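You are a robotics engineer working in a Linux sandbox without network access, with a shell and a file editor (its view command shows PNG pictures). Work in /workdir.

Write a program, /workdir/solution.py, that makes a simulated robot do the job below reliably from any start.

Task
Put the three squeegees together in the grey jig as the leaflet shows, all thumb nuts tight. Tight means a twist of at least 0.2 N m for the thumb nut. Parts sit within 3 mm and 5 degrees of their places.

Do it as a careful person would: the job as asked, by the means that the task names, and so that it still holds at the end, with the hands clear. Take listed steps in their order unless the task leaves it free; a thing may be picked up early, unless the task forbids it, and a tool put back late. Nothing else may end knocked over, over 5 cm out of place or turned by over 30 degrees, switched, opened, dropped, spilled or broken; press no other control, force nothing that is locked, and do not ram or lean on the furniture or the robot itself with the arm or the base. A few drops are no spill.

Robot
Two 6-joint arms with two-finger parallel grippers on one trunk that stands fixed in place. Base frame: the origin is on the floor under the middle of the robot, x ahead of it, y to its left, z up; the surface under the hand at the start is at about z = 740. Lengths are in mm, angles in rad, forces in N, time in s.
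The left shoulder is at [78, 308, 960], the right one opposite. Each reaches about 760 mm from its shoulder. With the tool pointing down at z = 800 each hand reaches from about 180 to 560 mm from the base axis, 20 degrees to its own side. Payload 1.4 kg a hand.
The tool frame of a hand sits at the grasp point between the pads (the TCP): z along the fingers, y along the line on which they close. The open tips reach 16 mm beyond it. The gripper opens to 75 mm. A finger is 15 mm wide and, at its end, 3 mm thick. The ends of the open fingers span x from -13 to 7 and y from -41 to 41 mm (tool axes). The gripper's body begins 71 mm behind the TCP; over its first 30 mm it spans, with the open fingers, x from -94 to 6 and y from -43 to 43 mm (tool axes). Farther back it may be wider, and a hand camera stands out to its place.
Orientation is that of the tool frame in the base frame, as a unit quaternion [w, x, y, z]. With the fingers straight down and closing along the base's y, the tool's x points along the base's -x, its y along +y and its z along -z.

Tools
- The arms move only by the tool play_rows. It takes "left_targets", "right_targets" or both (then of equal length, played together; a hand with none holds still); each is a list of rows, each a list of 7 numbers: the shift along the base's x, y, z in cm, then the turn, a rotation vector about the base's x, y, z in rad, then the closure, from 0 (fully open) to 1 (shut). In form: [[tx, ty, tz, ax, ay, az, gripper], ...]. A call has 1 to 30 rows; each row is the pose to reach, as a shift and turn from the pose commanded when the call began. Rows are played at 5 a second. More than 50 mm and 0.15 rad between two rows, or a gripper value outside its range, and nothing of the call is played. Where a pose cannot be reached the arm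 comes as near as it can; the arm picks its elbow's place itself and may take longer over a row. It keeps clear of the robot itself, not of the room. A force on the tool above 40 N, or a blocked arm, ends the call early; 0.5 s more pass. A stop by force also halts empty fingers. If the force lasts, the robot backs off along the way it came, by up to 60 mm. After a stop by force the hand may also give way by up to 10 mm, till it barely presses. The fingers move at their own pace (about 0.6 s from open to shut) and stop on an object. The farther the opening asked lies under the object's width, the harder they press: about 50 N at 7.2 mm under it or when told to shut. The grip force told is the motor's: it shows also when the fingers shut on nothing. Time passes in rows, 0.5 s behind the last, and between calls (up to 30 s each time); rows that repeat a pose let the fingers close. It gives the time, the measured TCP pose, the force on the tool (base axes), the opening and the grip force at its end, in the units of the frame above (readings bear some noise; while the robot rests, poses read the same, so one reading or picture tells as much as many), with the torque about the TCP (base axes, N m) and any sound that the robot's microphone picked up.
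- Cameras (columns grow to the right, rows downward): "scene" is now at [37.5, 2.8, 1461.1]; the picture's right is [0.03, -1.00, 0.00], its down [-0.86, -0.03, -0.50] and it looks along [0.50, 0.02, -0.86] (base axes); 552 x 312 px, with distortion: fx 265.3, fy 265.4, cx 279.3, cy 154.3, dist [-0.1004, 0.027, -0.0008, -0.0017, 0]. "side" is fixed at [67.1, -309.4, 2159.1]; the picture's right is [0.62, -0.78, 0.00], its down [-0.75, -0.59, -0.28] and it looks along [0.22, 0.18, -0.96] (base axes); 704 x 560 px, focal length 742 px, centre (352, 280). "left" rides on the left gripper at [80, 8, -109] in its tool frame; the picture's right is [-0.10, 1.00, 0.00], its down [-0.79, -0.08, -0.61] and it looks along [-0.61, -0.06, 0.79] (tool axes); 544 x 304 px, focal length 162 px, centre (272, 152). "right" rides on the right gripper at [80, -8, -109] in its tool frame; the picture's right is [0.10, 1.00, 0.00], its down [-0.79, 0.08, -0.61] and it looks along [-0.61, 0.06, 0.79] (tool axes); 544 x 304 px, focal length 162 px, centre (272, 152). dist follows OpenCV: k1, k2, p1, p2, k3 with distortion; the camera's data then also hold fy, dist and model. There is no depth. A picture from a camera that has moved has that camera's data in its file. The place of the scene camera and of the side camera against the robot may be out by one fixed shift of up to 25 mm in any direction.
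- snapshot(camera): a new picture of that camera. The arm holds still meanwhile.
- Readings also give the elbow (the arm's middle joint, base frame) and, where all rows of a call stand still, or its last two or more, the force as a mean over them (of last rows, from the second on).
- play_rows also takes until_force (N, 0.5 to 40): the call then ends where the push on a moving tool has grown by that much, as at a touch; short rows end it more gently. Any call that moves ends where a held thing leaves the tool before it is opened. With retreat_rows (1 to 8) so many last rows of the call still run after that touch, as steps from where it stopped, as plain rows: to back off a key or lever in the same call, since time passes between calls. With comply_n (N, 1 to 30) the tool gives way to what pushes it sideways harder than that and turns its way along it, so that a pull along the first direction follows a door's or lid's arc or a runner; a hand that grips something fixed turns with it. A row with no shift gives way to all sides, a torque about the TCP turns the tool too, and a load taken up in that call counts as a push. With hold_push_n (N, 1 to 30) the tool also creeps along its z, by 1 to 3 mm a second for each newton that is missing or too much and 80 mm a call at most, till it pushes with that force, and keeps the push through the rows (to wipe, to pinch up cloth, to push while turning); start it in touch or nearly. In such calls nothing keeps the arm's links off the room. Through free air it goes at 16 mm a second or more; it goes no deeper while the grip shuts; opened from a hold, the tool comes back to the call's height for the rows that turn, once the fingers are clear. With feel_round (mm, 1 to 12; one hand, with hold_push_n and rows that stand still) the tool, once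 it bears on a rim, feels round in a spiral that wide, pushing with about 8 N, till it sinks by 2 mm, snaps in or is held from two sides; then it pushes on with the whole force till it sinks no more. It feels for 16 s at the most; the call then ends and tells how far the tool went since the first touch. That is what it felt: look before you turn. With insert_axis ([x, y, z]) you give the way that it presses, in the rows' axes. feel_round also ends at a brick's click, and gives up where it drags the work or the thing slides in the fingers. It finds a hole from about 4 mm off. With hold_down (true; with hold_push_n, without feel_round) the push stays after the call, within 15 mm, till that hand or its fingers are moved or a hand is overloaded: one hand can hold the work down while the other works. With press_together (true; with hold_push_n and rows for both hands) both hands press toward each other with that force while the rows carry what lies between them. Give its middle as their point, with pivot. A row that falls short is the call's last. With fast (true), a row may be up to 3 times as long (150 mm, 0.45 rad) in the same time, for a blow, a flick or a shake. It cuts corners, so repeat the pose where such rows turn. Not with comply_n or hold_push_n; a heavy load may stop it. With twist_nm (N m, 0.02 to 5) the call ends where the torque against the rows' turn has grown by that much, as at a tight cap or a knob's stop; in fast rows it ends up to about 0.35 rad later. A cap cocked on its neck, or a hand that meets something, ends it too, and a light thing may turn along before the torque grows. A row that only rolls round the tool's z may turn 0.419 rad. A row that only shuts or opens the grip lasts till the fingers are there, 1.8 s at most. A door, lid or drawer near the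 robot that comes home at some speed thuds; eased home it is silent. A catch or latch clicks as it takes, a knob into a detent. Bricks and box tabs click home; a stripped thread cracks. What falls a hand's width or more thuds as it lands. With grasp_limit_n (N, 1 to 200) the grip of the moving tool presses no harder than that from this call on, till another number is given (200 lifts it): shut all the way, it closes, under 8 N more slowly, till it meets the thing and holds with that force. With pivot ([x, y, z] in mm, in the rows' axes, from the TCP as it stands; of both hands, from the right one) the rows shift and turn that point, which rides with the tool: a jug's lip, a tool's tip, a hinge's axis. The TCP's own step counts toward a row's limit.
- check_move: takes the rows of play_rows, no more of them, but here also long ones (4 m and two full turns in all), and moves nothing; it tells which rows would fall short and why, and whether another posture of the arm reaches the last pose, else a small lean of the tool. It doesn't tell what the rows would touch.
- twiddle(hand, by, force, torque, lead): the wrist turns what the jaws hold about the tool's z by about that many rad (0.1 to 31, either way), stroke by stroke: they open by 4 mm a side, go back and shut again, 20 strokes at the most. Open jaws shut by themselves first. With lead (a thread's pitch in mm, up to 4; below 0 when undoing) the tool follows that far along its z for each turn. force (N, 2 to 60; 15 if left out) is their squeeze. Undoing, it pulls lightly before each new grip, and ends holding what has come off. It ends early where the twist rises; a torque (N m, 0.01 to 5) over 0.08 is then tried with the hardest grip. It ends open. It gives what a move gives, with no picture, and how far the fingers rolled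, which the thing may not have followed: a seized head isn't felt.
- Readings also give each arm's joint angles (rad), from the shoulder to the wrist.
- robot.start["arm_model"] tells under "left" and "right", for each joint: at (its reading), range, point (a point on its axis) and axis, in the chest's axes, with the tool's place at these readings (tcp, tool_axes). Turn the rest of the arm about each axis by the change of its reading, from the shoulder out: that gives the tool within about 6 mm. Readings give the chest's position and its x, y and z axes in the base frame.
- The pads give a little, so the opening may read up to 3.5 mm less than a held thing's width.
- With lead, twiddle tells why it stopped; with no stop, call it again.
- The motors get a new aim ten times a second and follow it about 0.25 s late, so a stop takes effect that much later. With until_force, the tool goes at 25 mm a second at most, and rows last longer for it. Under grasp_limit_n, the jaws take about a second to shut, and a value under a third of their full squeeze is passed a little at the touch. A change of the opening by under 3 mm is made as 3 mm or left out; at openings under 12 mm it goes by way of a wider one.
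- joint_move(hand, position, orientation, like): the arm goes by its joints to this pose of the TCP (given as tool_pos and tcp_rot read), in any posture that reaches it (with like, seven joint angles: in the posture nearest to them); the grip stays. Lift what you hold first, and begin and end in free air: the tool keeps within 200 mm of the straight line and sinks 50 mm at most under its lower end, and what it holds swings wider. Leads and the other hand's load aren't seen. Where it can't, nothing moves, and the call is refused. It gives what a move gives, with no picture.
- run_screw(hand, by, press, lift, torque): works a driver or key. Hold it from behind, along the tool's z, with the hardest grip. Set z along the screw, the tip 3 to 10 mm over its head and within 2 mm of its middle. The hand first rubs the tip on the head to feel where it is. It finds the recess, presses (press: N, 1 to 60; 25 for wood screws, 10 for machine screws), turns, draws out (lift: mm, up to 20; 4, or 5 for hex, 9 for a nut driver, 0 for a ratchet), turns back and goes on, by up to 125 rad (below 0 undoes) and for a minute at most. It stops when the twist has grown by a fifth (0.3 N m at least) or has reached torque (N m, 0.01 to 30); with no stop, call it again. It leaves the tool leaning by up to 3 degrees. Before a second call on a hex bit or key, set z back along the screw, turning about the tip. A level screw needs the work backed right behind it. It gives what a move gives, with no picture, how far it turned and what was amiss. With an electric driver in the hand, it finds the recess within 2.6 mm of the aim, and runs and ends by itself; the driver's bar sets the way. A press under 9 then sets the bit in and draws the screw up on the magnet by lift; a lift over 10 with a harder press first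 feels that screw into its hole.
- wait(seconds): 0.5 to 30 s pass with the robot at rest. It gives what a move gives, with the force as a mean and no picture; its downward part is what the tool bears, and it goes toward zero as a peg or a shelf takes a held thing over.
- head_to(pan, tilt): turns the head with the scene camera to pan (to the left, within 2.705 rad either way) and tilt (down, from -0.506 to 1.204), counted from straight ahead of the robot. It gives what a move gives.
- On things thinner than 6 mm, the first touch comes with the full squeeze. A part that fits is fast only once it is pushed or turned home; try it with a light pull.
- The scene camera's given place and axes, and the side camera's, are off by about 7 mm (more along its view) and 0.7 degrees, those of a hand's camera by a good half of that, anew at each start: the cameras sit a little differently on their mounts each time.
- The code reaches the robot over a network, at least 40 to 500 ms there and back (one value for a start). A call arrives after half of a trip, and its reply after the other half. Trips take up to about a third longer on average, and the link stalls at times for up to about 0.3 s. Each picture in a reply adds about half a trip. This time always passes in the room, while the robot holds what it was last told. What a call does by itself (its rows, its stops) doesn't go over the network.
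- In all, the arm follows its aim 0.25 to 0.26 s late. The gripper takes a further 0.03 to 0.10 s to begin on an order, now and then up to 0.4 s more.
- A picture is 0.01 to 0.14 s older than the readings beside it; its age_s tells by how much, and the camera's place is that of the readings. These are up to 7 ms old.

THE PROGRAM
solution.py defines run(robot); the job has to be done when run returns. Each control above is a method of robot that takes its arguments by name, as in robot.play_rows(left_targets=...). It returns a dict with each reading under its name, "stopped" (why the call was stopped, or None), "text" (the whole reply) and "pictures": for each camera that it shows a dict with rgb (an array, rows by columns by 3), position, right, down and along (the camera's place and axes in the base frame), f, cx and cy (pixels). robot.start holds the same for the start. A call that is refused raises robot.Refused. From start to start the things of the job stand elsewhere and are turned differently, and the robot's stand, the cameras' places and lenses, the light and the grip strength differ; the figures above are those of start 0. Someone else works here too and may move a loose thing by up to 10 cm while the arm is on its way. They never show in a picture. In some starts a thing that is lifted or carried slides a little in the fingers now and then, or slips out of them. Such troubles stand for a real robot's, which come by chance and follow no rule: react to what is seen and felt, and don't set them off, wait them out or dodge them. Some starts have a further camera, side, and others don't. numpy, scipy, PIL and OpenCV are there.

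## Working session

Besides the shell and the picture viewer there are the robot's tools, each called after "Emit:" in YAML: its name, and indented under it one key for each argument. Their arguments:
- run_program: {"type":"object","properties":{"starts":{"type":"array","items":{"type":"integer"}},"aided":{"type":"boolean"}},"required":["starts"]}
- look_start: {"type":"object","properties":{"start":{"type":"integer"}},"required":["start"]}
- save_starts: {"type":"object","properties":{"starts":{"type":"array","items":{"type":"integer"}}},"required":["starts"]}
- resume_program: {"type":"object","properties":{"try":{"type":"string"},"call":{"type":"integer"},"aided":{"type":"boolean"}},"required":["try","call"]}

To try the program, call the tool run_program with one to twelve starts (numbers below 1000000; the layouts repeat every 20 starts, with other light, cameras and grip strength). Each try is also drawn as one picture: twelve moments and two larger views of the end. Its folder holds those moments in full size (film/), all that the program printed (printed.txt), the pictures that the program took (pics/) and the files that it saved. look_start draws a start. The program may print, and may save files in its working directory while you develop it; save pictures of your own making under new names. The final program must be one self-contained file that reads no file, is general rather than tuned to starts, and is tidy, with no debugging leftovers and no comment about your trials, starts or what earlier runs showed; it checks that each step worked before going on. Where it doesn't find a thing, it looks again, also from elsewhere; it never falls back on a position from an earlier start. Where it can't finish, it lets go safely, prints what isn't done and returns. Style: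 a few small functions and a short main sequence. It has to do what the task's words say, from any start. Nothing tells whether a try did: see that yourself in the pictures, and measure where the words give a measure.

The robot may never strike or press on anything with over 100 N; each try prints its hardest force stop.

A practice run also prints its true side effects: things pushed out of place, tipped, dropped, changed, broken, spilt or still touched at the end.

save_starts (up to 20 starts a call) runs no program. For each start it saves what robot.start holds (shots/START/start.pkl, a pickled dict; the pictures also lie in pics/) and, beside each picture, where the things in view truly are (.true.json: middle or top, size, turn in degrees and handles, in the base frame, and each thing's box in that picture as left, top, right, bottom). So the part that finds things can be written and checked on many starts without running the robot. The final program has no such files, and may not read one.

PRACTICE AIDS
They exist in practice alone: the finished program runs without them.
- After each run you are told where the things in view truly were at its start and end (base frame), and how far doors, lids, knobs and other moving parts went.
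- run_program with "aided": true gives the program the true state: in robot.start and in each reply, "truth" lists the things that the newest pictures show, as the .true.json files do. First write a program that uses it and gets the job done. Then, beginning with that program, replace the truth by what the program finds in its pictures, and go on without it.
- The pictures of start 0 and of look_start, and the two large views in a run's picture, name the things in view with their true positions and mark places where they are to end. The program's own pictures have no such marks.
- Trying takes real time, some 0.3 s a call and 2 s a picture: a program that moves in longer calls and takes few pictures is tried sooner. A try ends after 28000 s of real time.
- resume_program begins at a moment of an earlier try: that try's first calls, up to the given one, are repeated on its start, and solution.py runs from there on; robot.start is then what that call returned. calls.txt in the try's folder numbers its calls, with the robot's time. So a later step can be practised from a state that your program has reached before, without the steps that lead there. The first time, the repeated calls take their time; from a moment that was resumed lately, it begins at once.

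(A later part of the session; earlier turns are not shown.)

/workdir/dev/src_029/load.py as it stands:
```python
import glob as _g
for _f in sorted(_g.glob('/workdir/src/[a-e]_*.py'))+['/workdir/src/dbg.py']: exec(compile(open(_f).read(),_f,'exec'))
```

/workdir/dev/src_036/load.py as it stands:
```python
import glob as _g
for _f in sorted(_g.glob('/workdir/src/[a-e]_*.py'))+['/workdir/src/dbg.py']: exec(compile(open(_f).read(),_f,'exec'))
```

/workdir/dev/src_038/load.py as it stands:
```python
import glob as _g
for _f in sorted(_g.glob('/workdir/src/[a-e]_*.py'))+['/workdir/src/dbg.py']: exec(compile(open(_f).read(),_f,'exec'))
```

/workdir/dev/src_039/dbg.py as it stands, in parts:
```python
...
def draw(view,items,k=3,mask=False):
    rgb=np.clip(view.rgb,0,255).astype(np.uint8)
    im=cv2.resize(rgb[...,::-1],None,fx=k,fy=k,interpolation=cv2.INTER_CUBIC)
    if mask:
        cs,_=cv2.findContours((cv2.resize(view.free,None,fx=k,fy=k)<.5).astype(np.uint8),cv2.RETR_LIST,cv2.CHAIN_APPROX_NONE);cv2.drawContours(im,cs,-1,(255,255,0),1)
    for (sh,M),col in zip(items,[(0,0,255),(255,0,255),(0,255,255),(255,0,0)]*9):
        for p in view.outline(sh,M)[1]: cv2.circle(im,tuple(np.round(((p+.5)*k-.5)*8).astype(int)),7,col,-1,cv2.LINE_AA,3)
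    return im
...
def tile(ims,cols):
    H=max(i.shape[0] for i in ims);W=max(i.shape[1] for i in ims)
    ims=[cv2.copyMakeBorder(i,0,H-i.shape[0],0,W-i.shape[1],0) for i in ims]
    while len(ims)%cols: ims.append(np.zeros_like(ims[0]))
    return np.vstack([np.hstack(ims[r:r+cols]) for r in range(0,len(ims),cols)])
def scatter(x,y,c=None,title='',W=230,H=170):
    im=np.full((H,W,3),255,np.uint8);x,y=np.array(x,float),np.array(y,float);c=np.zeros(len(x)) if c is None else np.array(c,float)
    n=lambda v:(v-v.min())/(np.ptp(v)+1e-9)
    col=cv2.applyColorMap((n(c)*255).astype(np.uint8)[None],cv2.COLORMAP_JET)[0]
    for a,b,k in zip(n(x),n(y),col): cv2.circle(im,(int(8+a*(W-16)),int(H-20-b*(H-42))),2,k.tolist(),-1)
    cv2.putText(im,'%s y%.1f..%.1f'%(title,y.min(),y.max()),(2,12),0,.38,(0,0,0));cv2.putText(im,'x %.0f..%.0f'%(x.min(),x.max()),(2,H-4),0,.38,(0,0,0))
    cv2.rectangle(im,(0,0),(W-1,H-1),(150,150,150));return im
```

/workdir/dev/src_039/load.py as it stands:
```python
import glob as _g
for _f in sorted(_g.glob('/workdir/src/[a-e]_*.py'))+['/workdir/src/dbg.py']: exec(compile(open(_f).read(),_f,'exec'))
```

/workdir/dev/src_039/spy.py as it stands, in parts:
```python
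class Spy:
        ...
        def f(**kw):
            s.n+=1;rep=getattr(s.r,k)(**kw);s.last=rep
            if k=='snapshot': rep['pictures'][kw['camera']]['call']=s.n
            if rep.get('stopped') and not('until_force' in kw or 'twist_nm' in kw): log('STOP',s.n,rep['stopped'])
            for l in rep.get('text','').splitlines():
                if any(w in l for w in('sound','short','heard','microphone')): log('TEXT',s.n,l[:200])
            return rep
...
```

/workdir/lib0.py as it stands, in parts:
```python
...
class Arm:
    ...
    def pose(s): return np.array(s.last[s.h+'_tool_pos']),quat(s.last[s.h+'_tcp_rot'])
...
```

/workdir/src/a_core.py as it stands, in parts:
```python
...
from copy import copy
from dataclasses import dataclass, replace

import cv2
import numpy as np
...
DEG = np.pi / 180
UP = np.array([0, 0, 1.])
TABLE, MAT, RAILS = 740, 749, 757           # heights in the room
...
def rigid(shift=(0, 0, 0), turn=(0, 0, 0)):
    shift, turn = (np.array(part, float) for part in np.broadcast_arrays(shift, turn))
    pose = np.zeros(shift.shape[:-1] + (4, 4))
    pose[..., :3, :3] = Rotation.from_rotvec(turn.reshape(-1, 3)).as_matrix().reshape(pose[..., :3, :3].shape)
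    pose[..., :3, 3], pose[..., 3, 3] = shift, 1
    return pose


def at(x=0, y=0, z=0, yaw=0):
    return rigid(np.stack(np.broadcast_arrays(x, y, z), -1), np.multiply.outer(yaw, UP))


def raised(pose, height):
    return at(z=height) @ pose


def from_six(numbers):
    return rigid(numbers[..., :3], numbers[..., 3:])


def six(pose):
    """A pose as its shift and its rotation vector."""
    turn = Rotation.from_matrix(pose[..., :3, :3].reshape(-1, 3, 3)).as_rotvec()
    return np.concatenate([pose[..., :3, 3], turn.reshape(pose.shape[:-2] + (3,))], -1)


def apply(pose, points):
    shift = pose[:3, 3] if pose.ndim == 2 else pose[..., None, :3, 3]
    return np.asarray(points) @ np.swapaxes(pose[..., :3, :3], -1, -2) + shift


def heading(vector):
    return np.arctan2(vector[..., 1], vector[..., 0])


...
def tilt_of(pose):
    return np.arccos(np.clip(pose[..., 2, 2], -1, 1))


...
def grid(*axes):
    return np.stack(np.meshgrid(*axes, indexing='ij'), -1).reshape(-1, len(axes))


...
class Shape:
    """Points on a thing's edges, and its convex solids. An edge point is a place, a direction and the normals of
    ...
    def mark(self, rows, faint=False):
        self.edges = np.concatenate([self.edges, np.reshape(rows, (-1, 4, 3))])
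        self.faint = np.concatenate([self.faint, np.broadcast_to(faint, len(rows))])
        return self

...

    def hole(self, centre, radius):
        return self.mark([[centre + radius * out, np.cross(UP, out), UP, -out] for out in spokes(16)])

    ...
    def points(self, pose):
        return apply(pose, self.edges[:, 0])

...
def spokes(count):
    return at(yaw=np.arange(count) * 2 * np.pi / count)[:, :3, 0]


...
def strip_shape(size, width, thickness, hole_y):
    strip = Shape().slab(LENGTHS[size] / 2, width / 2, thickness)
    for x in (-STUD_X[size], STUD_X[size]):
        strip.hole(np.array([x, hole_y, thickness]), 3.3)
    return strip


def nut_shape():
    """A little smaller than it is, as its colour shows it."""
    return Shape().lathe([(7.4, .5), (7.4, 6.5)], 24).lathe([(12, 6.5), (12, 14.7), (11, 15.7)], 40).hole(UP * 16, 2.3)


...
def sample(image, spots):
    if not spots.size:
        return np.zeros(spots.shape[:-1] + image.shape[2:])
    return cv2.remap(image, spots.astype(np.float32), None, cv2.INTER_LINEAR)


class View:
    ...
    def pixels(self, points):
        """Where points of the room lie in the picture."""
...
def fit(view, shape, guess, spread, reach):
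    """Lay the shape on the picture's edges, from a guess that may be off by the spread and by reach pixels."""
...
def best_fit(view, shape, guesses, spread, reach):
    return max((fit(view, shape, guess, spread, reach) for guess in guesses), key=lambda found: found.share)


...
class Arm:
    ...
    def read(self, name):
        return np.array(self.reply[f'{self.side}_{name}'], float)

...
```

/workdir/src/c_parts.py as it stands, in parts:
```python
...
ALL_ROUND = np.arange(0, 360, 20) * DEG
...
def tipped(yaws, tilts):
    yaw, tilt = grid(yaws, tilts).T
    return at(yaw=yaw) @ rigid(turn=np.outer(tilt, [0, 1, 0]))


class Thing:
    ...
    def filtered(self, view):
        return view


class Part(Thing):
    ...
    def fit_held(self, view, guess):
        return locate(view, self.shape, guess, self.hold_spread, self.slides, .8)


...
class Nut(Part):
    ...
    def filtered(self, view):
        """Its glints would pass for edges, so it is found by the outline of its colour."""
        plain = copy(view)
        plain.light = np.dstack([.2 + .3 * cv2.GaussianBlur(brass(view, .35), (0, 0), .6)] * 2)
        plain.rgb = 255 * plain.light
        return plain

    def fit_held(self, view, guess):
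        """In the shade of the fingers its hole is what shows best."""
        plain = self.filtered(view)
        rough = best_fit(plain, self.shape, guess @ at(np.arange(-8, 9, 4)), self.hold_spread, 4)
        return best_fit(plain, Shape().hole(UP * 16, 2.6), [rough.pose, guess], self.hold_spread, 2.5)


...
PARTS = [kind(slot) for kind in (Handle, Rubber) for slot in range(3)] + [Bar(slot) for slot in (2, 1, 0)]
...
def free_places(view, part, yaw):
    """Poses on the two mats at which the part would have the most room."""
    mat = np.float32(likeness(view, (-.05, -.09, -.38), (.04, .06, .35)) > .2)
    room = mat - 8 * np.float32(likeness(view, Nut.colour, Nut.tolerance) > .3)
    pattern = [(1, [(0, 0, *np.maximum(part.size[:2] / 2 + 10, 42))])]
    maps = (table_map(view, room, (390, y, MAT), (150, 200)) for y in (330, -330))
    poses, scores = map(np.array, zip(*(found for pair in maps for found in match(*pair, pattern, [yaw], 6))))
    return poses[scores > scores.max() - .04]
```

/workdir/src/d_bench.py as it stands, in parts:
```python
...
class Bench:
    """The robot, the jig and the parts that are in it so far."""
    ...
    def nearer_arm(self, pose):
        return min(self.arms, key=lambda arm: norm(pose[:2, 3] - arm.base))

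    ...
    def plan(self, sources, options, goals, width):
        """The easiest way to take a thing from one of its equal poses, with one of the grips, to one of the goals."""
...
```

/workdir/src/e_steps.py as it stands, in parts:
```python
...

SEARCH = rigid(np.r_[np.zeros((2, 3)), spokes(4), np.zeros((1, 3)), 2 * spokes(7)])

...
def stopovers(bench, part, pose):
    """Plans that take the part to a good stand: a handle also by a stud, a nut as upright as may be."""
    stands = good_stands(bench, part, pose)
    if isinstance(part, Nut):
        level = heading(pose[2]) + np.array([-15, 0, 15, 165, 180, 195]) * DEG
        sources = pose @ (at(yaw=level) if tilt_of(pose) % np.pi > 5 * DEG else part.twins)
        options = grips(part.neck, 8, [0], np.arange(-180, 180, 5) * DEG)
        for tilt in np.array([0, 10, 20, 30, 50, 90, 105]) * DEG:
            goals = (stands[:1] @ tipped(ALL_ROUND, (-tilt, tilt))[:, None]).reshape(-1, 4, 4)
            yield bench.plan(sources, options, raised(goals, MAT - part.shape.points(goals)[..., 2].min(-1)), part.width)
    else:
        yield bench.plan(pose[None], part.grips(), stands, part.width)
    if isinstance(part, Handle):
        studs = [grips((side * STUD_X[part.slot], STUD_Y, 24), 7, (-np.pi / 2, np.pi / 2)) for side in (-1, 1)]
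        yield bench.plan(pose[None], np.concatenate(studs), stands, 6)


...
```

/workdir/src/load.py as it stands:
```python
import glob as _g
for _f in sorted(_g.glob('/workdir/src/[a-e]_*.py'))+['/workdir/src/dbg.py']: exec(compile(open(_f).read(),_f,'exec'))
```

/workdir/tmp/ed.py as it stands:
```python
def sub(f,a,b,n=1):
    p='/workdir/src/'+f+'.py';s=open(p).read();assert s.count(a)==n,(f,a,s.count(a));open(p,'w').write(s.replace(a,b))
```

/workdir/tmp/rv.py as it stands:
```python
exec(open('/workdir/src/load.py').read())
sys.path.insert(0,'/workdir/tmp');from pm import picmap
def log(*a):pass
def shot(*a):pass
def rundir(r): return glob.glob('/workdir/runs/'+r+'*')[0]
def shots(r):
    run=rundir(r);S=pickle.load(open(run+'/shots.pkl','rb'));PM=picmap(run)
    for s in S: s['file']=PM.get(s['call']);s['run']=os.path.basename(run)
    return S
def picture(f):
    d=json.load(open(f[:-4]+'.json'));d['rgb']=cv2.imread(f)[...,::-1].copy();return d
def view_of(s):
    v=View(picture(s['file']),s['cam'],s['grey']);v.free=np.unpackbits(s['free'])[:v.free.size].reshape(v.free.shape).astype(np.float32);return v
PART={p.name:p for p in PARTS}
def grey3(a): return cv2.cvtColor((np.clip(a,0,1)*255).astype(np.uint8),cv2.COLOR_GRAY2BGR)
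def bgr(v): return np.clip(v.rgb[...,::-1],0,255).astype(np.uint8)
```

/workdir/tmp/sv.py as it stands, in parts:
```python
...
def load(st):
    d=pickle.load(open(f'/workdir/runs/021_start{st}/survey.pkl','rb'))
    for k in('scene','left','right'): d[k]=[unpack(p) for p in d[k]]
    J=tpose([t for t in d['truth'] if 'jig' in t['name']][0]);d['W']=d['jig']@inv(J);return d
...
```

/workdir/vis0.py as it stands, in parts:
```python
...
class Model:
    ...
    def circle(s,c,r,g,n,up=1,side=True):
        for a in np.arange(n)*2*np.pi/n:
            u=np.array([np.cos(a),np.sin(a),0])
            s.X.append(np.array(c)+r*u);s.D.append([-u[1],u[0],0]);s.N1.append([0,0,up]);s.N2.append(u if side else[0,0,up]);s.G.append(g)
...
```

View /workdir/tmp/m.png

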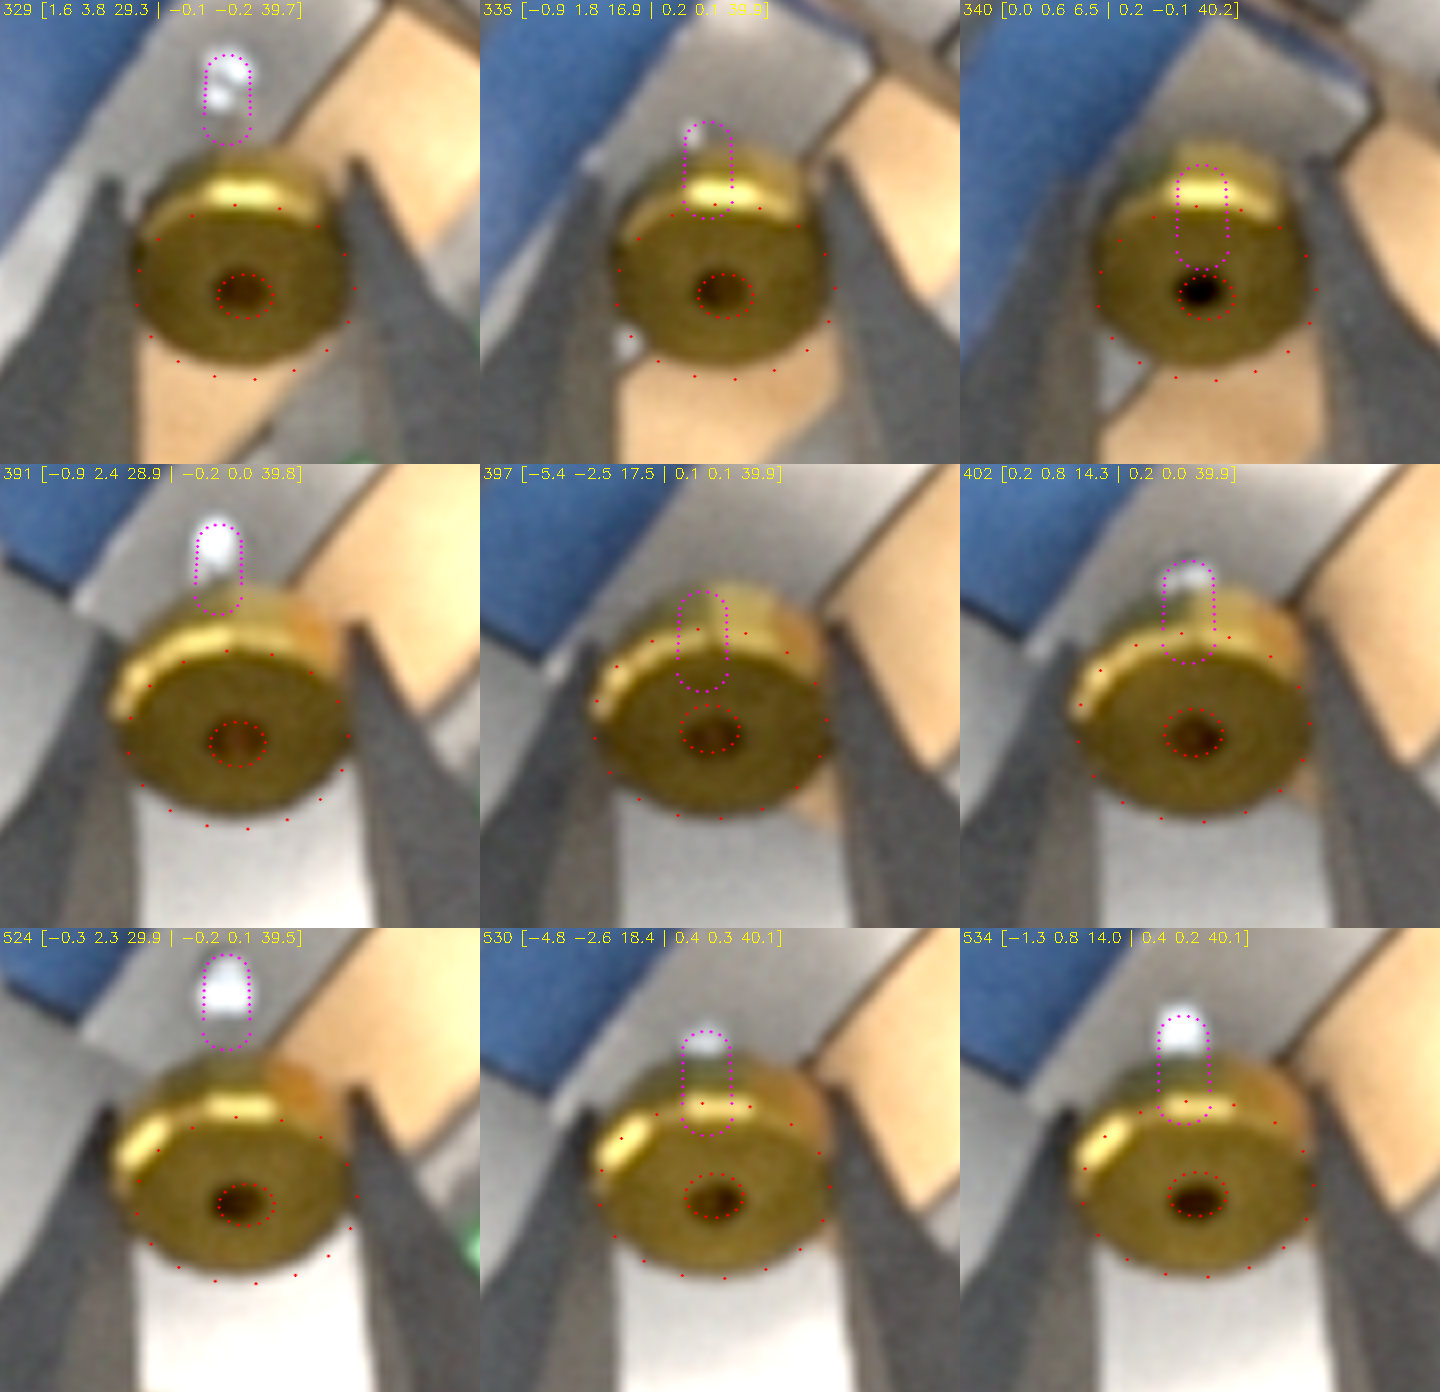

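```bash
cd /workdir && grep -h "gripped" runs/043_start310/log.txt | tail -5 | tr '\n' ' '; cat > tmp/t_held3.py <<'E'
exec(open('/workdir/tmp/rv.py').read())
H=pickle.load(open('tmp/held.pkl','rb'));SP=spokes(48);R=np.arange(5,16.01,.2);ims=[]
def rim(v,P):
    for it in range(3):
        pts=apply(P,(SP[:,None]*R[:,None]+UP*16).reshape(-1,3)).reshape(48,-1,3);px=v.pixels(pts);c=sample(v.rgb,px);inner=np.median(c[:,5:20].reshape(-1,3),0)
        d=norm(c-inner,axis=2);top=d[:,20:].max(1);k=(d[:,15:]>np.minimum(.4*top,45)[:,None]).argmax(1)+15;e=px[np.arange(48),k];w=np.clip(top/60,0,1)
        def res(x):
            Q=P@from_six(np.r_[x[:3],0,0,0])@at(z=16)@rigid(turn=(x[3],x[4],0));eye=apply(inv(Q),v.pose[:3,3]);ray=np.c_[(e+.5-[272,152])/v.data['f'],np.ones(48)]@v.pose[:3,:3].T@Q[:3,:3]
            p=eye-ray*(eye[2]/ray[:,2:]);return np.r_[(norm(p[:,:2],axis=1)-11.6)*w/.3,x[3]/.01,x[4]/TS]
        x=least_squares(res,np.zeros(5),loss='soft_l1').x
        if it<2: P=P@at(*x[:3])
    return P@at(*x[:3]),x[4],e
TS=float(sys.argv[1]);last=None;row=[]
for s in H:
    v=view_of(s);P,t,e=rim(v,s['pose']);d=six(inv(s['pose'])@P)
    print(s['run'][-3:],s['call'],'%.2f'%s['share'],d[:3].round(1),round(t/DEG),'dist',round(norm(s['pose'][:3,3]-v.pose[:3,3])),end=' | ' if len(row)%3<2 else '\n');row.append(1)
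    if len(row)%6==1:
        im=draw(v,[],6)
        for p in e: cv2.circle(im,tuple(np.round((p+.5)*6).astype(int)),1,(0,0,255),-1)
        ims.append(im[122*6:172*6,247*6:297*6])
cv2.imwrite('tmp/m.png',tile(ims,5))
E
python3 tmp/t_held3.py .001
```

```text
  gripped 24.4   gripped 24.9   gripped 24.9   gripped 24.1   gripped 24.9 303 303 0.25 [ 2.6 -0.4 -3.3] 0 dist 159 | 303 330 0.56 [ 3.  -0.8 -3.5] 0 dist 159 | 303 337 0.62 [ 1.1 -0.6 -1.2] 0 dist 161
303 342 0.62 [ 1.3 -0.9 -1.8] 0 dist 161 | 303 347 0.62 [ 1.5 -0.9 -1.9] 0 dist 161 | 303 353 0.62 [ 1.9 -0.9 -2.4] 0 dist 161
303 358 0.56 [ 0.2 -0.8 -0.7] 0 dist 161 | 303 381 0.12 [ 2.  -0.4 -2.5] 0 dist 159 | 303 402 0.31 [ 2.1 -0.3 -2.5] 0 dist 160
303 408 0.31 [ 1.3 -0.1 -1.6] 0 dist 160 | 303 412 1.00 [ 0.5 -0.1 -0.5] 0 dist 160 | 303 436 0.31 [-0.2  0.2  0.4] 0 dist 160
303 442 0.00 [ 0.4  0.4 -1.1] 0 dist 157 | 303 462 0.50 [ 0.6  0.1 -0.5] 0 dist 160 | 303 469 0.19 [ 1.2 -0.1 -1.4] 0 dist 158
303 489 0.62 [ 0.3 -0.3 -0.8] 0 dist 158 | 303 495 0.50 [-0.2 -0.1 -0.4] 0 dist 157 | 303 499 0.56 [ 0.3 -0.4 -0.9] 0 dist 156
303 525 0.31 [ 1.6 -0.1 -1.8] 0 dist 160 | 303 531 0.44 [ 1.5  0.1 -1.7] 0 dist 158 | 303 535 0.69 [ 1.4  0.2 -1.8] 0 dist 158
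303 541 0.56 [ 1.7 -0.5 -1.9] 0 dist 158 | 303 546 1.00 [ 1.7 -0.  -1.8] 0 dist 158 | 303 551 1.00 [ 1.9 -0.  -2.1] 0 dist 158
303 556 1.00 [ 1.3  0.1 -1.4] 0 dist 158 | 310 329 0.44 [ 4.8 -0.8 -7.7] 0 dist 156 | 310 335 0.38 [ 4.4 -0.8 -6.8] 0 dist 155
310 340 0.44 [ 3.7 -0.8 -6.1] 0 dist 156 | 310 365 0.31 [ 1.9 -0.9 -3.6] 0 dist 155 | 310 371 0.12 [ 1.8 -1.2 -5.1] 0 dist 151
310 391 0.56 [ 1.   0.  -2.8] 0 dist 154 | 310 397 0.44 [ 5.5  0.6 -5.8] 0 dist 147 | 310 402 0.50 [ 5.3  0.3 -6.2] 0 dist 147
310 407 0.50 [ 5.2  0.2 -5.9] 0 dist 147 | 310 412 0.50 [ 5.5  0.2 -6.3] 0 dist 147 | 310 417 0.44 [ 6.1 -0.3 -7. ] 0 dist 147
310 423 0.50 [ 5.8 -0.1 -6. ] 0 dist 147 | 310 428 0.56 [ 5.7  0.3 -6.8] 0 dist 147 | 310 433 0.44 [ 5.7  0.5 -6.4] 0 dist 147
310 438 0.44 [ 5.5  0.1 -5.8] 0 dist 147 | 310 443 0.44 [ 6.3  0.8 -6.3] 0 dist 147 | 310 448 0.50 [ 5.  -0.  -5.9] 0 dist 147
310 454 0.44 [ 5.1 -0.5 -5.6] 0 dist 147 | 310 459 0.44 [ 4.9  0.4 -5.5] 0 dist 147 | 310 464 0.38 [ 121.8  -10.2 -154.8] 0 dist 152
310 470 0.50 [ 4.3 -0.8 -5.5] 0 dist 148 | 310 494 0.62 [ 1.7 -0.  -1.3] 0 dist 155 | 310 500 0.00 [ 4.   0.1 -3.5] 0 dist 149
310 524 0.44 [ 3.2 -1.4 -4.7] 0 dist 153 | 310 530 0.31 [ 7.2 -0.2 -7.6] 0 dist 147 | 310 534 0.44 [ 7.7 -0.9 -7.9] 0 dist 147
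310 539 0.38 [ 7.2 -0.3 -7.5] 0 dist 147 | 310 544 0.38 [ 7.7 -1.  -7.9] 0 dist 147 | 310 549 0.44 [ 7.6 -0.2 -7.9] 0 dist 147
310 554 0.44 [ 6.2 -1.5 -7.6] 0 dist 148 | 310 559 0.38 [ 7.  -0.4 -6.9] 0 dist 147 | 310 564 0.44 [ 6.7 -0.5 -6.8] 0 dist 147
310 569 0.38 [ 5.2 -1.4 -7.2] 0 dist 148 | 310 575 0.38 [ 7.1 -0.2 -7.2] 0 dist 147 | 310 580 0.44 [ 7.2 -0.8 -7.2] 0 dist 147
310 585 0.38 [ 7.9 -0.7 -7.2] 0 dist 147 | 310 590 0.31 [ 153.1  -11.2 -164.2] 0 dist 152 | 310 596 0.38 [ 7.5 -0.9 -7.5] 0 dist 147
310 602 0.44 [ 7.9 -0.6 -8. ] 0 dist 147 | 311 345 0.50 [ 2.7  0.3 -3.8] 0 dist 159 | 311 352 0.56 [ 3.2  0.5 -3.9] 0 dist 158
311 357 0.69 [ 2.7  0.4 -4. ] 0 dist 158 | 311 362 0.56 [ 2.3  0.4 -4.1] 0 dist 158 | 311 367 0.69 [ 2.4  0.1 -3.8] 0 dist 158
311 374 0.75 [ 2.5  0.1 -3.6] 0 dist 158 | 311 379 0.62 [ 1.9  0.4 -2.7] 0 dist 158 | 311 406 0.75 [ 6.7 -0.5 -9.2] 0 dist 158
311 412 0.38 [ 2.9 -0.  -3.7] 0 dist 162 | 311 417 0.81 [ 2.4  0.4 -3.8] 0 dist 162 | 311 422 0.69 [ 2.4  0.7 -3.4] 0 dist 162
311 427 0.88 [ 2.5  0.4 -3.9] 0 dist 162 | 311 433 0.62 [ 2.5  0.7 -3.6] 0 dist 162 | 311 440 0.62 [ 2.3  0.  -3.2] 0 dist 162
311 445 0.56 [ 0.5  0.5 -1.1] 0 dist 163 | 311 473 0.12 [-1.5  0.4  0.9] 0 dist 157 | 311 496 0.00 [ 2.   0.2 -2.9] 0 dist 157
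311 519 0.00 [ 1.   0.1 -1.2] 0 dist 157 | 311 542 0.00 [ 119.   -14.8 -261.8] 0 dist 157 | 313 386 0.44 [ 2.1  0.1 -2.9] 0 dist 144
313 392 0.00 [ 3.2 -0.  -4.9] 0 dist 142 | 313 416 0.00 [ 2.6 -0.4 -4.1] 0 dist 143 | 313 438 0.00 [ 5.8 -0.4 -7.2] 0 dist 143
313 460 0.00 [ 2.2 -0.1 -3.7] 0 dist 142 | 318 367 1.00 [-1.   0.3  1.4] 0 dist 154 | 318 375 0.62 [ 0.2 -0.1  0. ] 0 dist 152
318 381 1.00 [-0.4  0.2  0.8] 0 dist 152 | 318 406 0.75 [-0.6  0.2  1. ] 0 dist 156 | 318 412 0.50 [ 0.5  0.4 -0.3] 0 dist 156
318 417 0.88 [ 0.3 -0.4 -0. ] 0 dist 156 | 318 422 0.88 [ 0.2 -0.1  0. ] 0 dist 156 | 318 428 0.88 [-0.1 -0.3  0.1] 0 dist 156
318 434 0.88 [ 0.1  0.3 -0.1] 0 dist 156 | 318 439 1.00 [-0.2  0.1  0.3] 0 dist 156 | 318 463 0.00 [-1.5  0.3  1.8] 0 dist 155
318 486 0.75 [ 0.9 -0.5 -1.1] 0 dist 157 | 318 494 0.75 [-0.8 -0.4  1.3] 0 dist 159 | 318 499 1.00 [-0.7 -0.   1.2] 0 dist 159
318 542 1.00 [ 1.3 -0.  -1.6] 0 dist 153 | 318 550 1.00 [-1.   0.2  0.8] 0 dist 156 | 318 555 1.00 [-1.2  0.2  0.8] 0 dist 156
```

View /workdir/tmp/m.png

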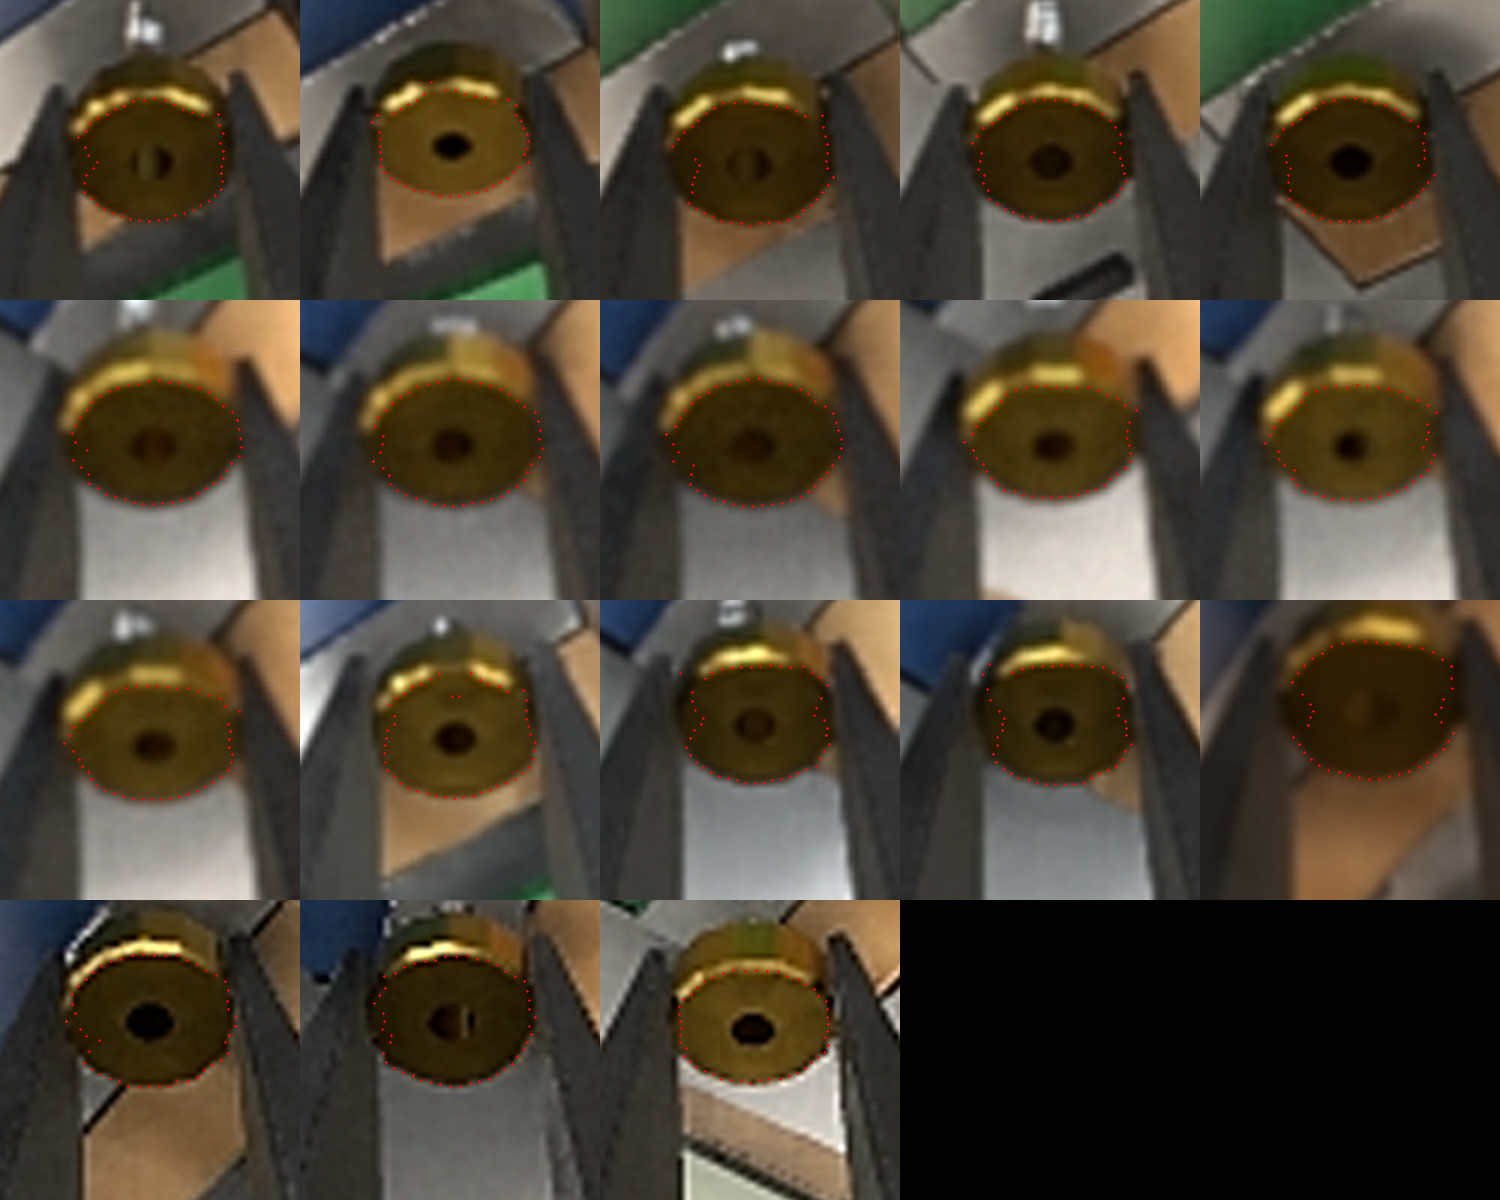

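```bash
cd /workdir && cat > tmp/t_down.py <<'E'
exec(open('/workdir/tmp/rv.py').read());import re
X=[]
for d in sorted(sum([glob.glob('/workdir/runs/'+r+'*') for r in sys.argv[1:]],[])):
    cur='';seq=[];out=[]
    for l in open(d+'/log.txt'):
        if l.startswith('=='):
            if seq: out.append('f%.0f:%d%s'%(felt,len(seq),'(%.1f %.1f)'%tuple(seq[-1][:2]) if seq[-1][2]<9 else 'X'))
            cur=l;seq=[]
        if l.startswith('  felt'): felt=float(l.split()[1])
        if l.startswith('  down') and 'nut' in cur: v=[float(x) for x in re.search(r'\[(.*?)\|',l)[1].split()];seq.append(v);X.append(v+[len(seq)])
    if seq: out.append('f%.0f:%d%s'%(felt,len(seq),'(%.1f %.1f)'%tuple(seq[-1][:2]) if seq[-1][2]<9 else 'X'))
    print(d[-12:],*out)
X=np.array(X);X=X[(abs(X[:,:2])<3.5).all(1)];X=np.r_[X,[[3.5,3.5,10,0],[-3.5,-3.5,10,0]]]
cv2.imwrite('tmp/m.png',tile([scatter(X[:,0],X[:,1],X[:,2]>9,'y vs x',450,450),scatter(norm(X[:,:2],axis=1),X[:,2],X[:,3],'z vs r',450,450)],2))
E
python3 tmp/t_down.py 038 039 043
```

```text
038_start202
038_start204
038_start208
038_start209
038_start211
038_start218
039_start302 f15:1(-1.2 -0.2) f16:12(-1.2 -0.6) f15:4(-1.7 1.0) f17:2(-0.6 0.1) f14:1(-1.1 0.5) f15:1(1.1 -0.1)
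039_start303 f15:4(-1.5 0.0) f12:5(-1.5 0.2) f12:5(-1.2 0.2) f10:2(-0.7 -0.5) f12:1(-0.9 -0.2) f12:1(0.3 -0.5)
039_start305 f14:1(-0.7 -0.0) f15:2(0.3 0.5) f12:1(-0.1 -0.3) f13:1(-0.5 0.2) f17:1(-1.0 0.1) f12:1(-1.5 1.0)
039_start307 f14:3(-1.1 -0.3) f15:1(0.2 -0.5) f14:4(-1.2 1.0) f15:1(-0.3 0.4) f12:1(-1.3 0.8) f14:1(-0.1 -0.8)
039_start309
039_start310 f16:3(-1.2 -0.6) f9:1(-1.2 -0.5) f10:1(-0.1 -1.3) f12:4(0.1 1.0) f8:4(-2.8 0.1) f12:3(0.9 0.6)
039_start311 f17:2(-0.6 -1.2) f15:4X f14:5(-0.3 -1.0)
039_start312 f15:1(-0.9 0.1) f12:1(0.3 -0.4) f15:1(-1.4 0.2) f16:1(-1.1 -0.4) f13:4(-0.6 0.4) f14:3(-0.9 0.0)
039_start313 f13:1(1.0 0.5)
039_start315 f15:1(-0.6 -0.5) f13:3(-0.8 -0.4) f16:9X f22:14X f23:14X f24:14X f23:14X f24:14X f22:14X f24:14X
039_start317 f17:1(-0.3 -0.5) f13:5(0.1 -0.6) f14:1(-0.6 0.0) f14:1(0.4 0.9) f13:1(-0.1 -0.6) f12:5(-1.9 0.4)
039_start318 f18:2(0.2 0.3) f12:1(-1.1 -0.4) f14:4(-0.6 -0.1) f13:1(-0.1 -0.6) f14:2(-1.0 -0.1) f12:5(-1.9 0.2)
043_start303 f16:4(-1.6 0.8) f15:1(-1.0 -1.0) f12:1(0.1 0.8) f13:5(-1.5 -0.1)
043_start309
043_start310 f14:1(0.4 0.4) f9:14X f10:14X
043_start311 f13:5(-1.9 -0.5) f17:6(-1.0 -0.0)
043_start313
043_start318 f13:1(-1.0 -0.3) f14:5(-2.0 0.0) f16:1(-0.6 0.1) f16:1(-0.9 -0.6)
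```

View /workdir/tmp/m.png

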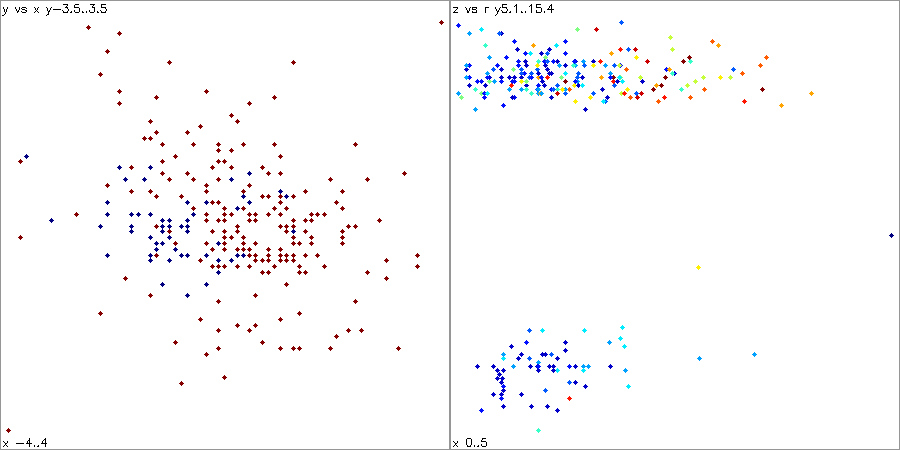

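```bash
cd /workdir && cat > tmp/t_cap.py <<'E'
exec(open('/workdir/tmp/rv.py').read());import re
X=[]
for d in sorted(glob.glob('runs/039*')+glob.glob('runs/043*')):
    seq=[]
    for l in open(d+'/log.txt'):
        if l.startswith('=='): cur=l;seq=[]
        if l.startswith('  down') and 'nut' in cur:
            v=np.array(re.search(r'\[(.*?)\|',l)[1].split(),float)
            if v[2]<9: X+=[s-v for s in seq]
            seq.append(v)
X=np.array(X);print(len(X),np.percentile(norm(X[:,:2],axis=1),[0,5,10,25,50,75,90]))
n=PARTS[9];rows=[]
def arc(r,z,a0,a1,k=13):
    return Shape().mark([[UP*z+r*o,np.cross(UP,o),UP,o] for o in at(yaw=np.linspace(a0,a1,k)*DEG)[:,:3,0]])
for r in sorted(sum([glob.glob('runs/%s*'%q) for q in sys.argv[1:]],[])):
    S=shots(r[5:]);seat={s['call']:s['pose'] for s in S if s['tag']=='seat'};jig={s['call']:s['pose'] for s in S if s['tag']=='jig'}
    for s in S:
        if s['tag']=='hold' and 'nut' in s['name'] and s['call'] in seat and (s['pose']-seat[s['call']])[2,3]<9:
            v=view_of(s);T=seat[s['call']];pl=n.filtered(v);g=s['guess']
            rough=best_fit(pl,n.shape,g@at(np.arange(-8,9,4)),n.hold_spread,4)
            rim=fit(v,arc(11.5,16,0,352.5,48),rough.pose,n.hold_spread,2);far=fit(v,arc(12,16,-50,50,15),rough.pose,n.hold_spread,2.5);farp=fit(pl,arc(12,16,-50,50,15),rough.pose,n.hold_spread,2.5)
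            e=lambda P,T=T:-apply(inv(P),T[:3,3])[:2]
            row=np.r_[e(s['pose']),e(rough.pose),e(rim.pose),e(far.pose),e(farp.pose),e(rim.pose,jig[s['call']]@PART[s['name']].seat)];rows.append(row);print(r[-3:],s['call'],row.round(1),'%.2f %.2f %.2f'%(rough.share,rim.share,far.share))
print('hole rough rim far farp rim/jig');print(np.mean(rows,0));print(np.std(rows,0))
E
python3 tmp/t_cap.py 043
```

```text
112 [0.   0.56 1.09 1.63 2.12 3.13 6.33]
303 358 [-1.6  0.7 -1.3  0.4 -2.   0.2 -2.5  0.2 -2.4  0.1 -1.7  0. ] 0.62 1.00 1.00
303 412 [-1.1 -1.  -1.1 -0.9 -1.  -0.8 -1.2 -1.  -2.4 -0.5 -0.7 -0.8] 0.83 1.00 1.00
303 499 [ 0.1  0.8 -0.4  0.8 -0.5  0.7 -0.4  0.8 -0.4  0.8 -0.3 -0.4] 0.78 0.95 0.00
303 556 [-1.5 -0.1 -1.2 -0.1 -1.4 -0.1 -1.2 -0.1 -1.2 -0.1 -0.8 -0.2] 0.79 1.00 0.00
310 340 [ 0.4  0.4 -0.3  0.3 -0.4  0.1 -0.8  0.1 -1.8  0.1 -0.5  0. ] 0.68 1.00 1.00
311 379 [-1.9 -0.5 -1.7 -0.3 -1.9 -0.1 -2.4 -0.2 -2.8 -0.1 -1.5  0. ] 0.71 1.00 1.00
311 445 [-1.1 -0.  -1.5  0.1 -1.3  0.1 -1.6  0.2 -2.9  0.7 -0.7  0.1] 0.65 0.92 1.00
318 381 [-1.  -0.3 -0.5 -0.3 -0.9 -0.1 -0.5 -0.3 -0.5 -0.3 -0.5  0. ] 0.70 1.00 0.00
318 439 [-2.   0.  -2.2  0.  -2.   0.1 -2.3  0.  -3.3  0.1 -1.9 -0.1] 0.83 1.00 1.00
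318 499 [-0.6  0.1 -0.   0.3 -0.6  0.3 -0.   0.3 -0.   0.3  0.2 -0.1] 0.64 0.92 0.00
318 555 [-0.9 -0.6 -1.2 -0.4 -1.  -0.6 -1.1 -0.3 -2.2 -0.2 -0.4 -0.1] 0.93 0.79 0.85
hole rough rim far farp rim/jig
[-1.01 -0.03 -1.04  0.   -1.19 -0.03 -1.27 -0.03 -1.81  0.09 -0.79 -0.14]
[0.71 0.52 0.63 0.43 0.56 0.39 0.8  0.43 1.07 0.37 0.63 0.26]
```

```bash
cd /workdir && cat > tmp/t_down2.py <<'E'
import sys,glob,re,numpy as np,collections
np.set_printoptions(precision=2,suppress=True)
D=collections.defaultdict(list)
for d in sorted(sum([glob.glob('/workdir/runs/'+r+'*') for r in sys.argv[1:]],[])):
    seq=[]
    for l in open(d+'/log.txt').readlines()+['== x y t 0']:
        if l.startswith('=='):
            if seq: D[kind].append([len(seq)]+seq[-1])
            kind=l.split(' t ')[0].split()[-1];seq=[]
        if l.startswith('  down'): seq.append([float(x) for x in re.search(r'\[(.*?)\]',l)[1].replace('|','').split()])
for k,v in D.items():
    v=np.array(v);print(k,'hops',np.bincount(v[:,0].astype(int))[1:]);v=v[v[:,0]<14];print('   mean',v[:,1:].mean(0),'sd',v[:,1:].std(0),'zmax',v[:,3].max())
E
python3 tmp/t_down2.py 039 043
```

```text
handle hops [48]
   mean [ 0.16  0.2   0.89 -0.14 -0.19  0.04] sd [0.41 0.34 0.83 0.36 0.66 0.15] zmax 2.7
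rubber hops [43  4  0  0  0  1]
   mean [ 0.02  0.09 14.4  -0.07 -0.07 -0.01] sd [0.66 0.48 1.37 0.23 0.61 0.17] zmax 18.5
bar hops [41  5  3]
   mean [ 0.19 -0.07  7.11  0.   -0.01 -0.01] sd [0.99 0.52 1.5  0.17 1.83 0.22] zmax 10.8
nut hops [34  6  5  9  9  1  0  0  1  0  0  1  0  9]
   mean [-0.69 -0.07  6.77  0.03  0.14 -0.08] sd [0.79 0.65 1.13 0.22 0.26 0.37] zmax 14.4
```

```bash
cd /workdir && cat > tmp/e3.py <<'E'
from ed import sub
sub('a_core','''    def hole(self, centre, radius):
        return self.mark([[centre + radius * out, np.cross(UP, out), UP, -out] for out in spokes(16)])''','''    def circle(self, centre, radius, count=16):
        return self.mark([[centre + radius * out, np.cross(UP, out), UP, -out] for out in spokes(count)])''')
sub('a_core','strip.hole(np.array([x, hole_y, thickness]), 3.3)','strip.circle((x, hole_y, thickness), 3.3)')
sub('a_core','.hole(UP * 16, 2.3)','.circle(UP * 16, 2.3)')
sub('c_parts','''        """In the shade of the fingers its hole is what shows best."""
        plain = self.filtered(view)
        rough = best_fit(plain, self.shape, guess @ at(np.arange(-8, 9, 4)), self.hold_spread, 4)
        return best_fit(plain, Shape().hole(UP * 16, 2.6), [rough.pose, guess], self.hold_spread, 2.5)
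''','''        """In the shade of the fingers, the rim of its dark top is what shows best."""
        rough = best_fit(self.filtered(view), self.shape, guess @ at(np.arange(-8, 9, 4)), self.hold_spread, 4)
        top = Shape().circle((-1.1, 0, 16), 11.5, 48)
        return best_fit(view, top, rough.pose @ at([1, -1, 3]), self.hold_spread, 2)
''')
sub('e_steps','2 * spokes(7)])','2 * spokes(7)] * (1.6, 1, 0))')
sub('c_parts','(390, y, MAT), (150, 200)','(425, y, MAT), (116, 200)')
sub('e_steps','''        for tilt in np.array([0, 10, 20, 30, 50, 90, 105]) * DEG:
            goals = (stands[:1] @ tipped(ALL_ROUND, (-tilt, tilt))[:, None]).reshape(-1, 4, 4)
            yield''','''        for tilt, stand in product((0, 10, 20, 30, 50, 90, 105), stands[:1]):
            sideways = heading(stand[:2, 3] - bench.nearer_arm(stand).base) + np.array([-75, 75]) * DEG
            goals = at(*stand[:3, 3]) @ tipped(ALL_ROUND if tilt < 40 else sideways, (-tilt * DEG, tilt * DEG))
            yield''')
sub('e_steps','''a handle also by a stud, a nut as upright as may be."""''','''a handle also by a stud; a nut as upright as may be, or else
    sideways to the arm, which lets the wrist tip it up the next time."""''')
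sub('a_core','from dataclasses import dataclass, replace\n','from dataclasses import dataclass, replace\nfrom itertools import product\n')
E
cd tmp && python3 e3.py && cd .. && cat > tmp/t_held4.py <<'E'
exec(open('/workdir/tmp/rv.py').read())
H=pickle.load(open('tmp/held.pkl','rb'));n=PARTS[9];o=[]
for s in H:
    v=view_of(s);f=n.fit_held(v,s['guess']);f2=n.fit_held(v,s['guess']@at(5));o.append((f.share,*(inv(s['pose'])@f.pose)[:2,3],(inv(f2.pose)@f.pose)[0,3]))
print(np.percentile(o,[0,2,10,50,90,98,100],0).T)
E
python3 tmp/t_held4.py; cat > tmp/t_right2.py <<'E'
exec(open('/workdir/tmp/rv.py').read())
class R: start=pickle.load(open('/workdir/shots/0/start.pkl','rb'))
b=Bench(R());b.overview=lambda:None;b.jig=at(375,0,740,-np.pi/2);b.arms[0].wall=570;n=PARTS[9];b.fitted=PARTS[:9]
def free_places(view,part,yaw): return at(*grid([310,370,430],[300]).T,MAT,yaw)
for x,y in eval(sys.argv[1]):
  o=[]
  for tilt,yaw in [(90,w) for w in range(0,360,45)]+[(180,0)]:
    P=at(x,y,0,yaw*DEG)@rigid(turn=(0,tilt*DEG,0));P=raised(P,740-n.shape.points(P)[:,2].min());s=''
    for k in range(4):
        pl=next(filter(None,stopovers(b,n,P)),None)
        if not pl: s+='X';break
        P=pl.goal;t=round(tilt_of(P)/DEG);s+='%d>'%t
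        if t<40: break
    o.append(s)
  print(x,y,*o)
E
(python3 tmp/t_right2.py '[(209,330),(221,216),(584,420)]' > tmp/o1 & python3 tmp/t_right2.py '[(307,440),(595,148),(440,440)]' > tmp/o2; wait; cat tmp/o1 tmp/o2)
```

```text
[[ 0.55  0.78  0.91  1.    1.    1.    1.  ]
 [-5.59 -0.47  0.57  1.19  2.49  2.76  3.25]
 [-0.85 -0.69 -0.47  0.05  0.38  0.57  0.84]
 [-8.46 -0.03 -0.01 -0.    0.01  0.03  0.17]]
209 330 30> 30> 30> 90>20> 90>20> 90>20> 30> 30> X
221 216 30> 30> 30> 90>20> 90>20> 90>20> 50>0> 30> X
584 420 90>20> 90>20> 50>0> 30> 30> 30> 30> 90>20> X
307 440 30> 50>0> 50>0> 30> 50>0> 30> 30> 30> X
595 148 90>20> 90>20> 30> 30> 30> 50>0> 50>0> 90>20> X
440 440 50>0> 50>0> 50>0> 30> 30> 30> 30> 30> X
```

```bash
cd /workdir && cat > tmp/e4.py <<'E'
from ed import sub
sub('e_steps','product((0, 10, 20, 30, 50, 90, 105), stands[:1])','product((0, 10, 20, 30, 50, 90, 105, 110), stands[:1])')
sub('e_steps','''            yield bench.plan(sources, options, raised(goals, MAT - part.shape.points(goals)[..., 2].min(-1)), part.width)''','''            lift = MAT - part.shape.points(goals)[..., 2].min(-1) + 7 * (tilt > 90)
            yield bench.plan(sources, options, raised(goals, lift), part.width)''')
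E
cd tmp; python3 e4.py; cd ..; sed -i 's/for tilt,yaw in .*/for tilt,yaw in [(180,0)]:/' tmp/t_right2.py; python3 tmp/t_right2.py '[(209,330),(221,216),(584,420),(307,440),(595,148),(440,440),(400,250)]'
cat >> tmp/t_held4.py <<'E'
ims=[]
for s,r in zip(H,o):
    if abs(r[3])>.5 or r[1]<-1 or r[0]<.8:
        v=view_of(s);print(s['run'],s['call'],np.round(r,2))
        for g in (s['guess'],s['guess']@at(5)):
            ro=best_fit(n.filtered(v),n.shape,g@at(np.arange(-8,9,4)),n.hold_spread,4);f=n.fit_held(v,g);v.free[:]=1
            ims.append(draw(v,[(Shape().circle((-1.1,0,16),11.5,48),f.pose),(n.shape,ro.pose)],6)[122*6:172*6,247*6:297*6]);v=view_of(s)
cv2.imwrite('tmp/m.png',tile(ims,4))
E
python3 tmp/t_held4.py | tail -n +5
```

```text
209 330 X
221 216 X
584 420 X
307 440 X
595 148 X
440 440 X
400 250 X
043_start310 365 [ 0.76  0.63 -0.24 -0.01]
043_start310 464 [ 1.   -5.59  0.41 -8.46]
043_start310 494 [ 0.55  1.82 -0.02 -0.  ]
043_start310 590 [ 1.   -5.22 -0.71 -0.01]
043_start311 542 [ 0.78  0.64 -0.13  0.17]
043_start318 555 [ 0.79  0.94 -0.02 -0.  ]
```

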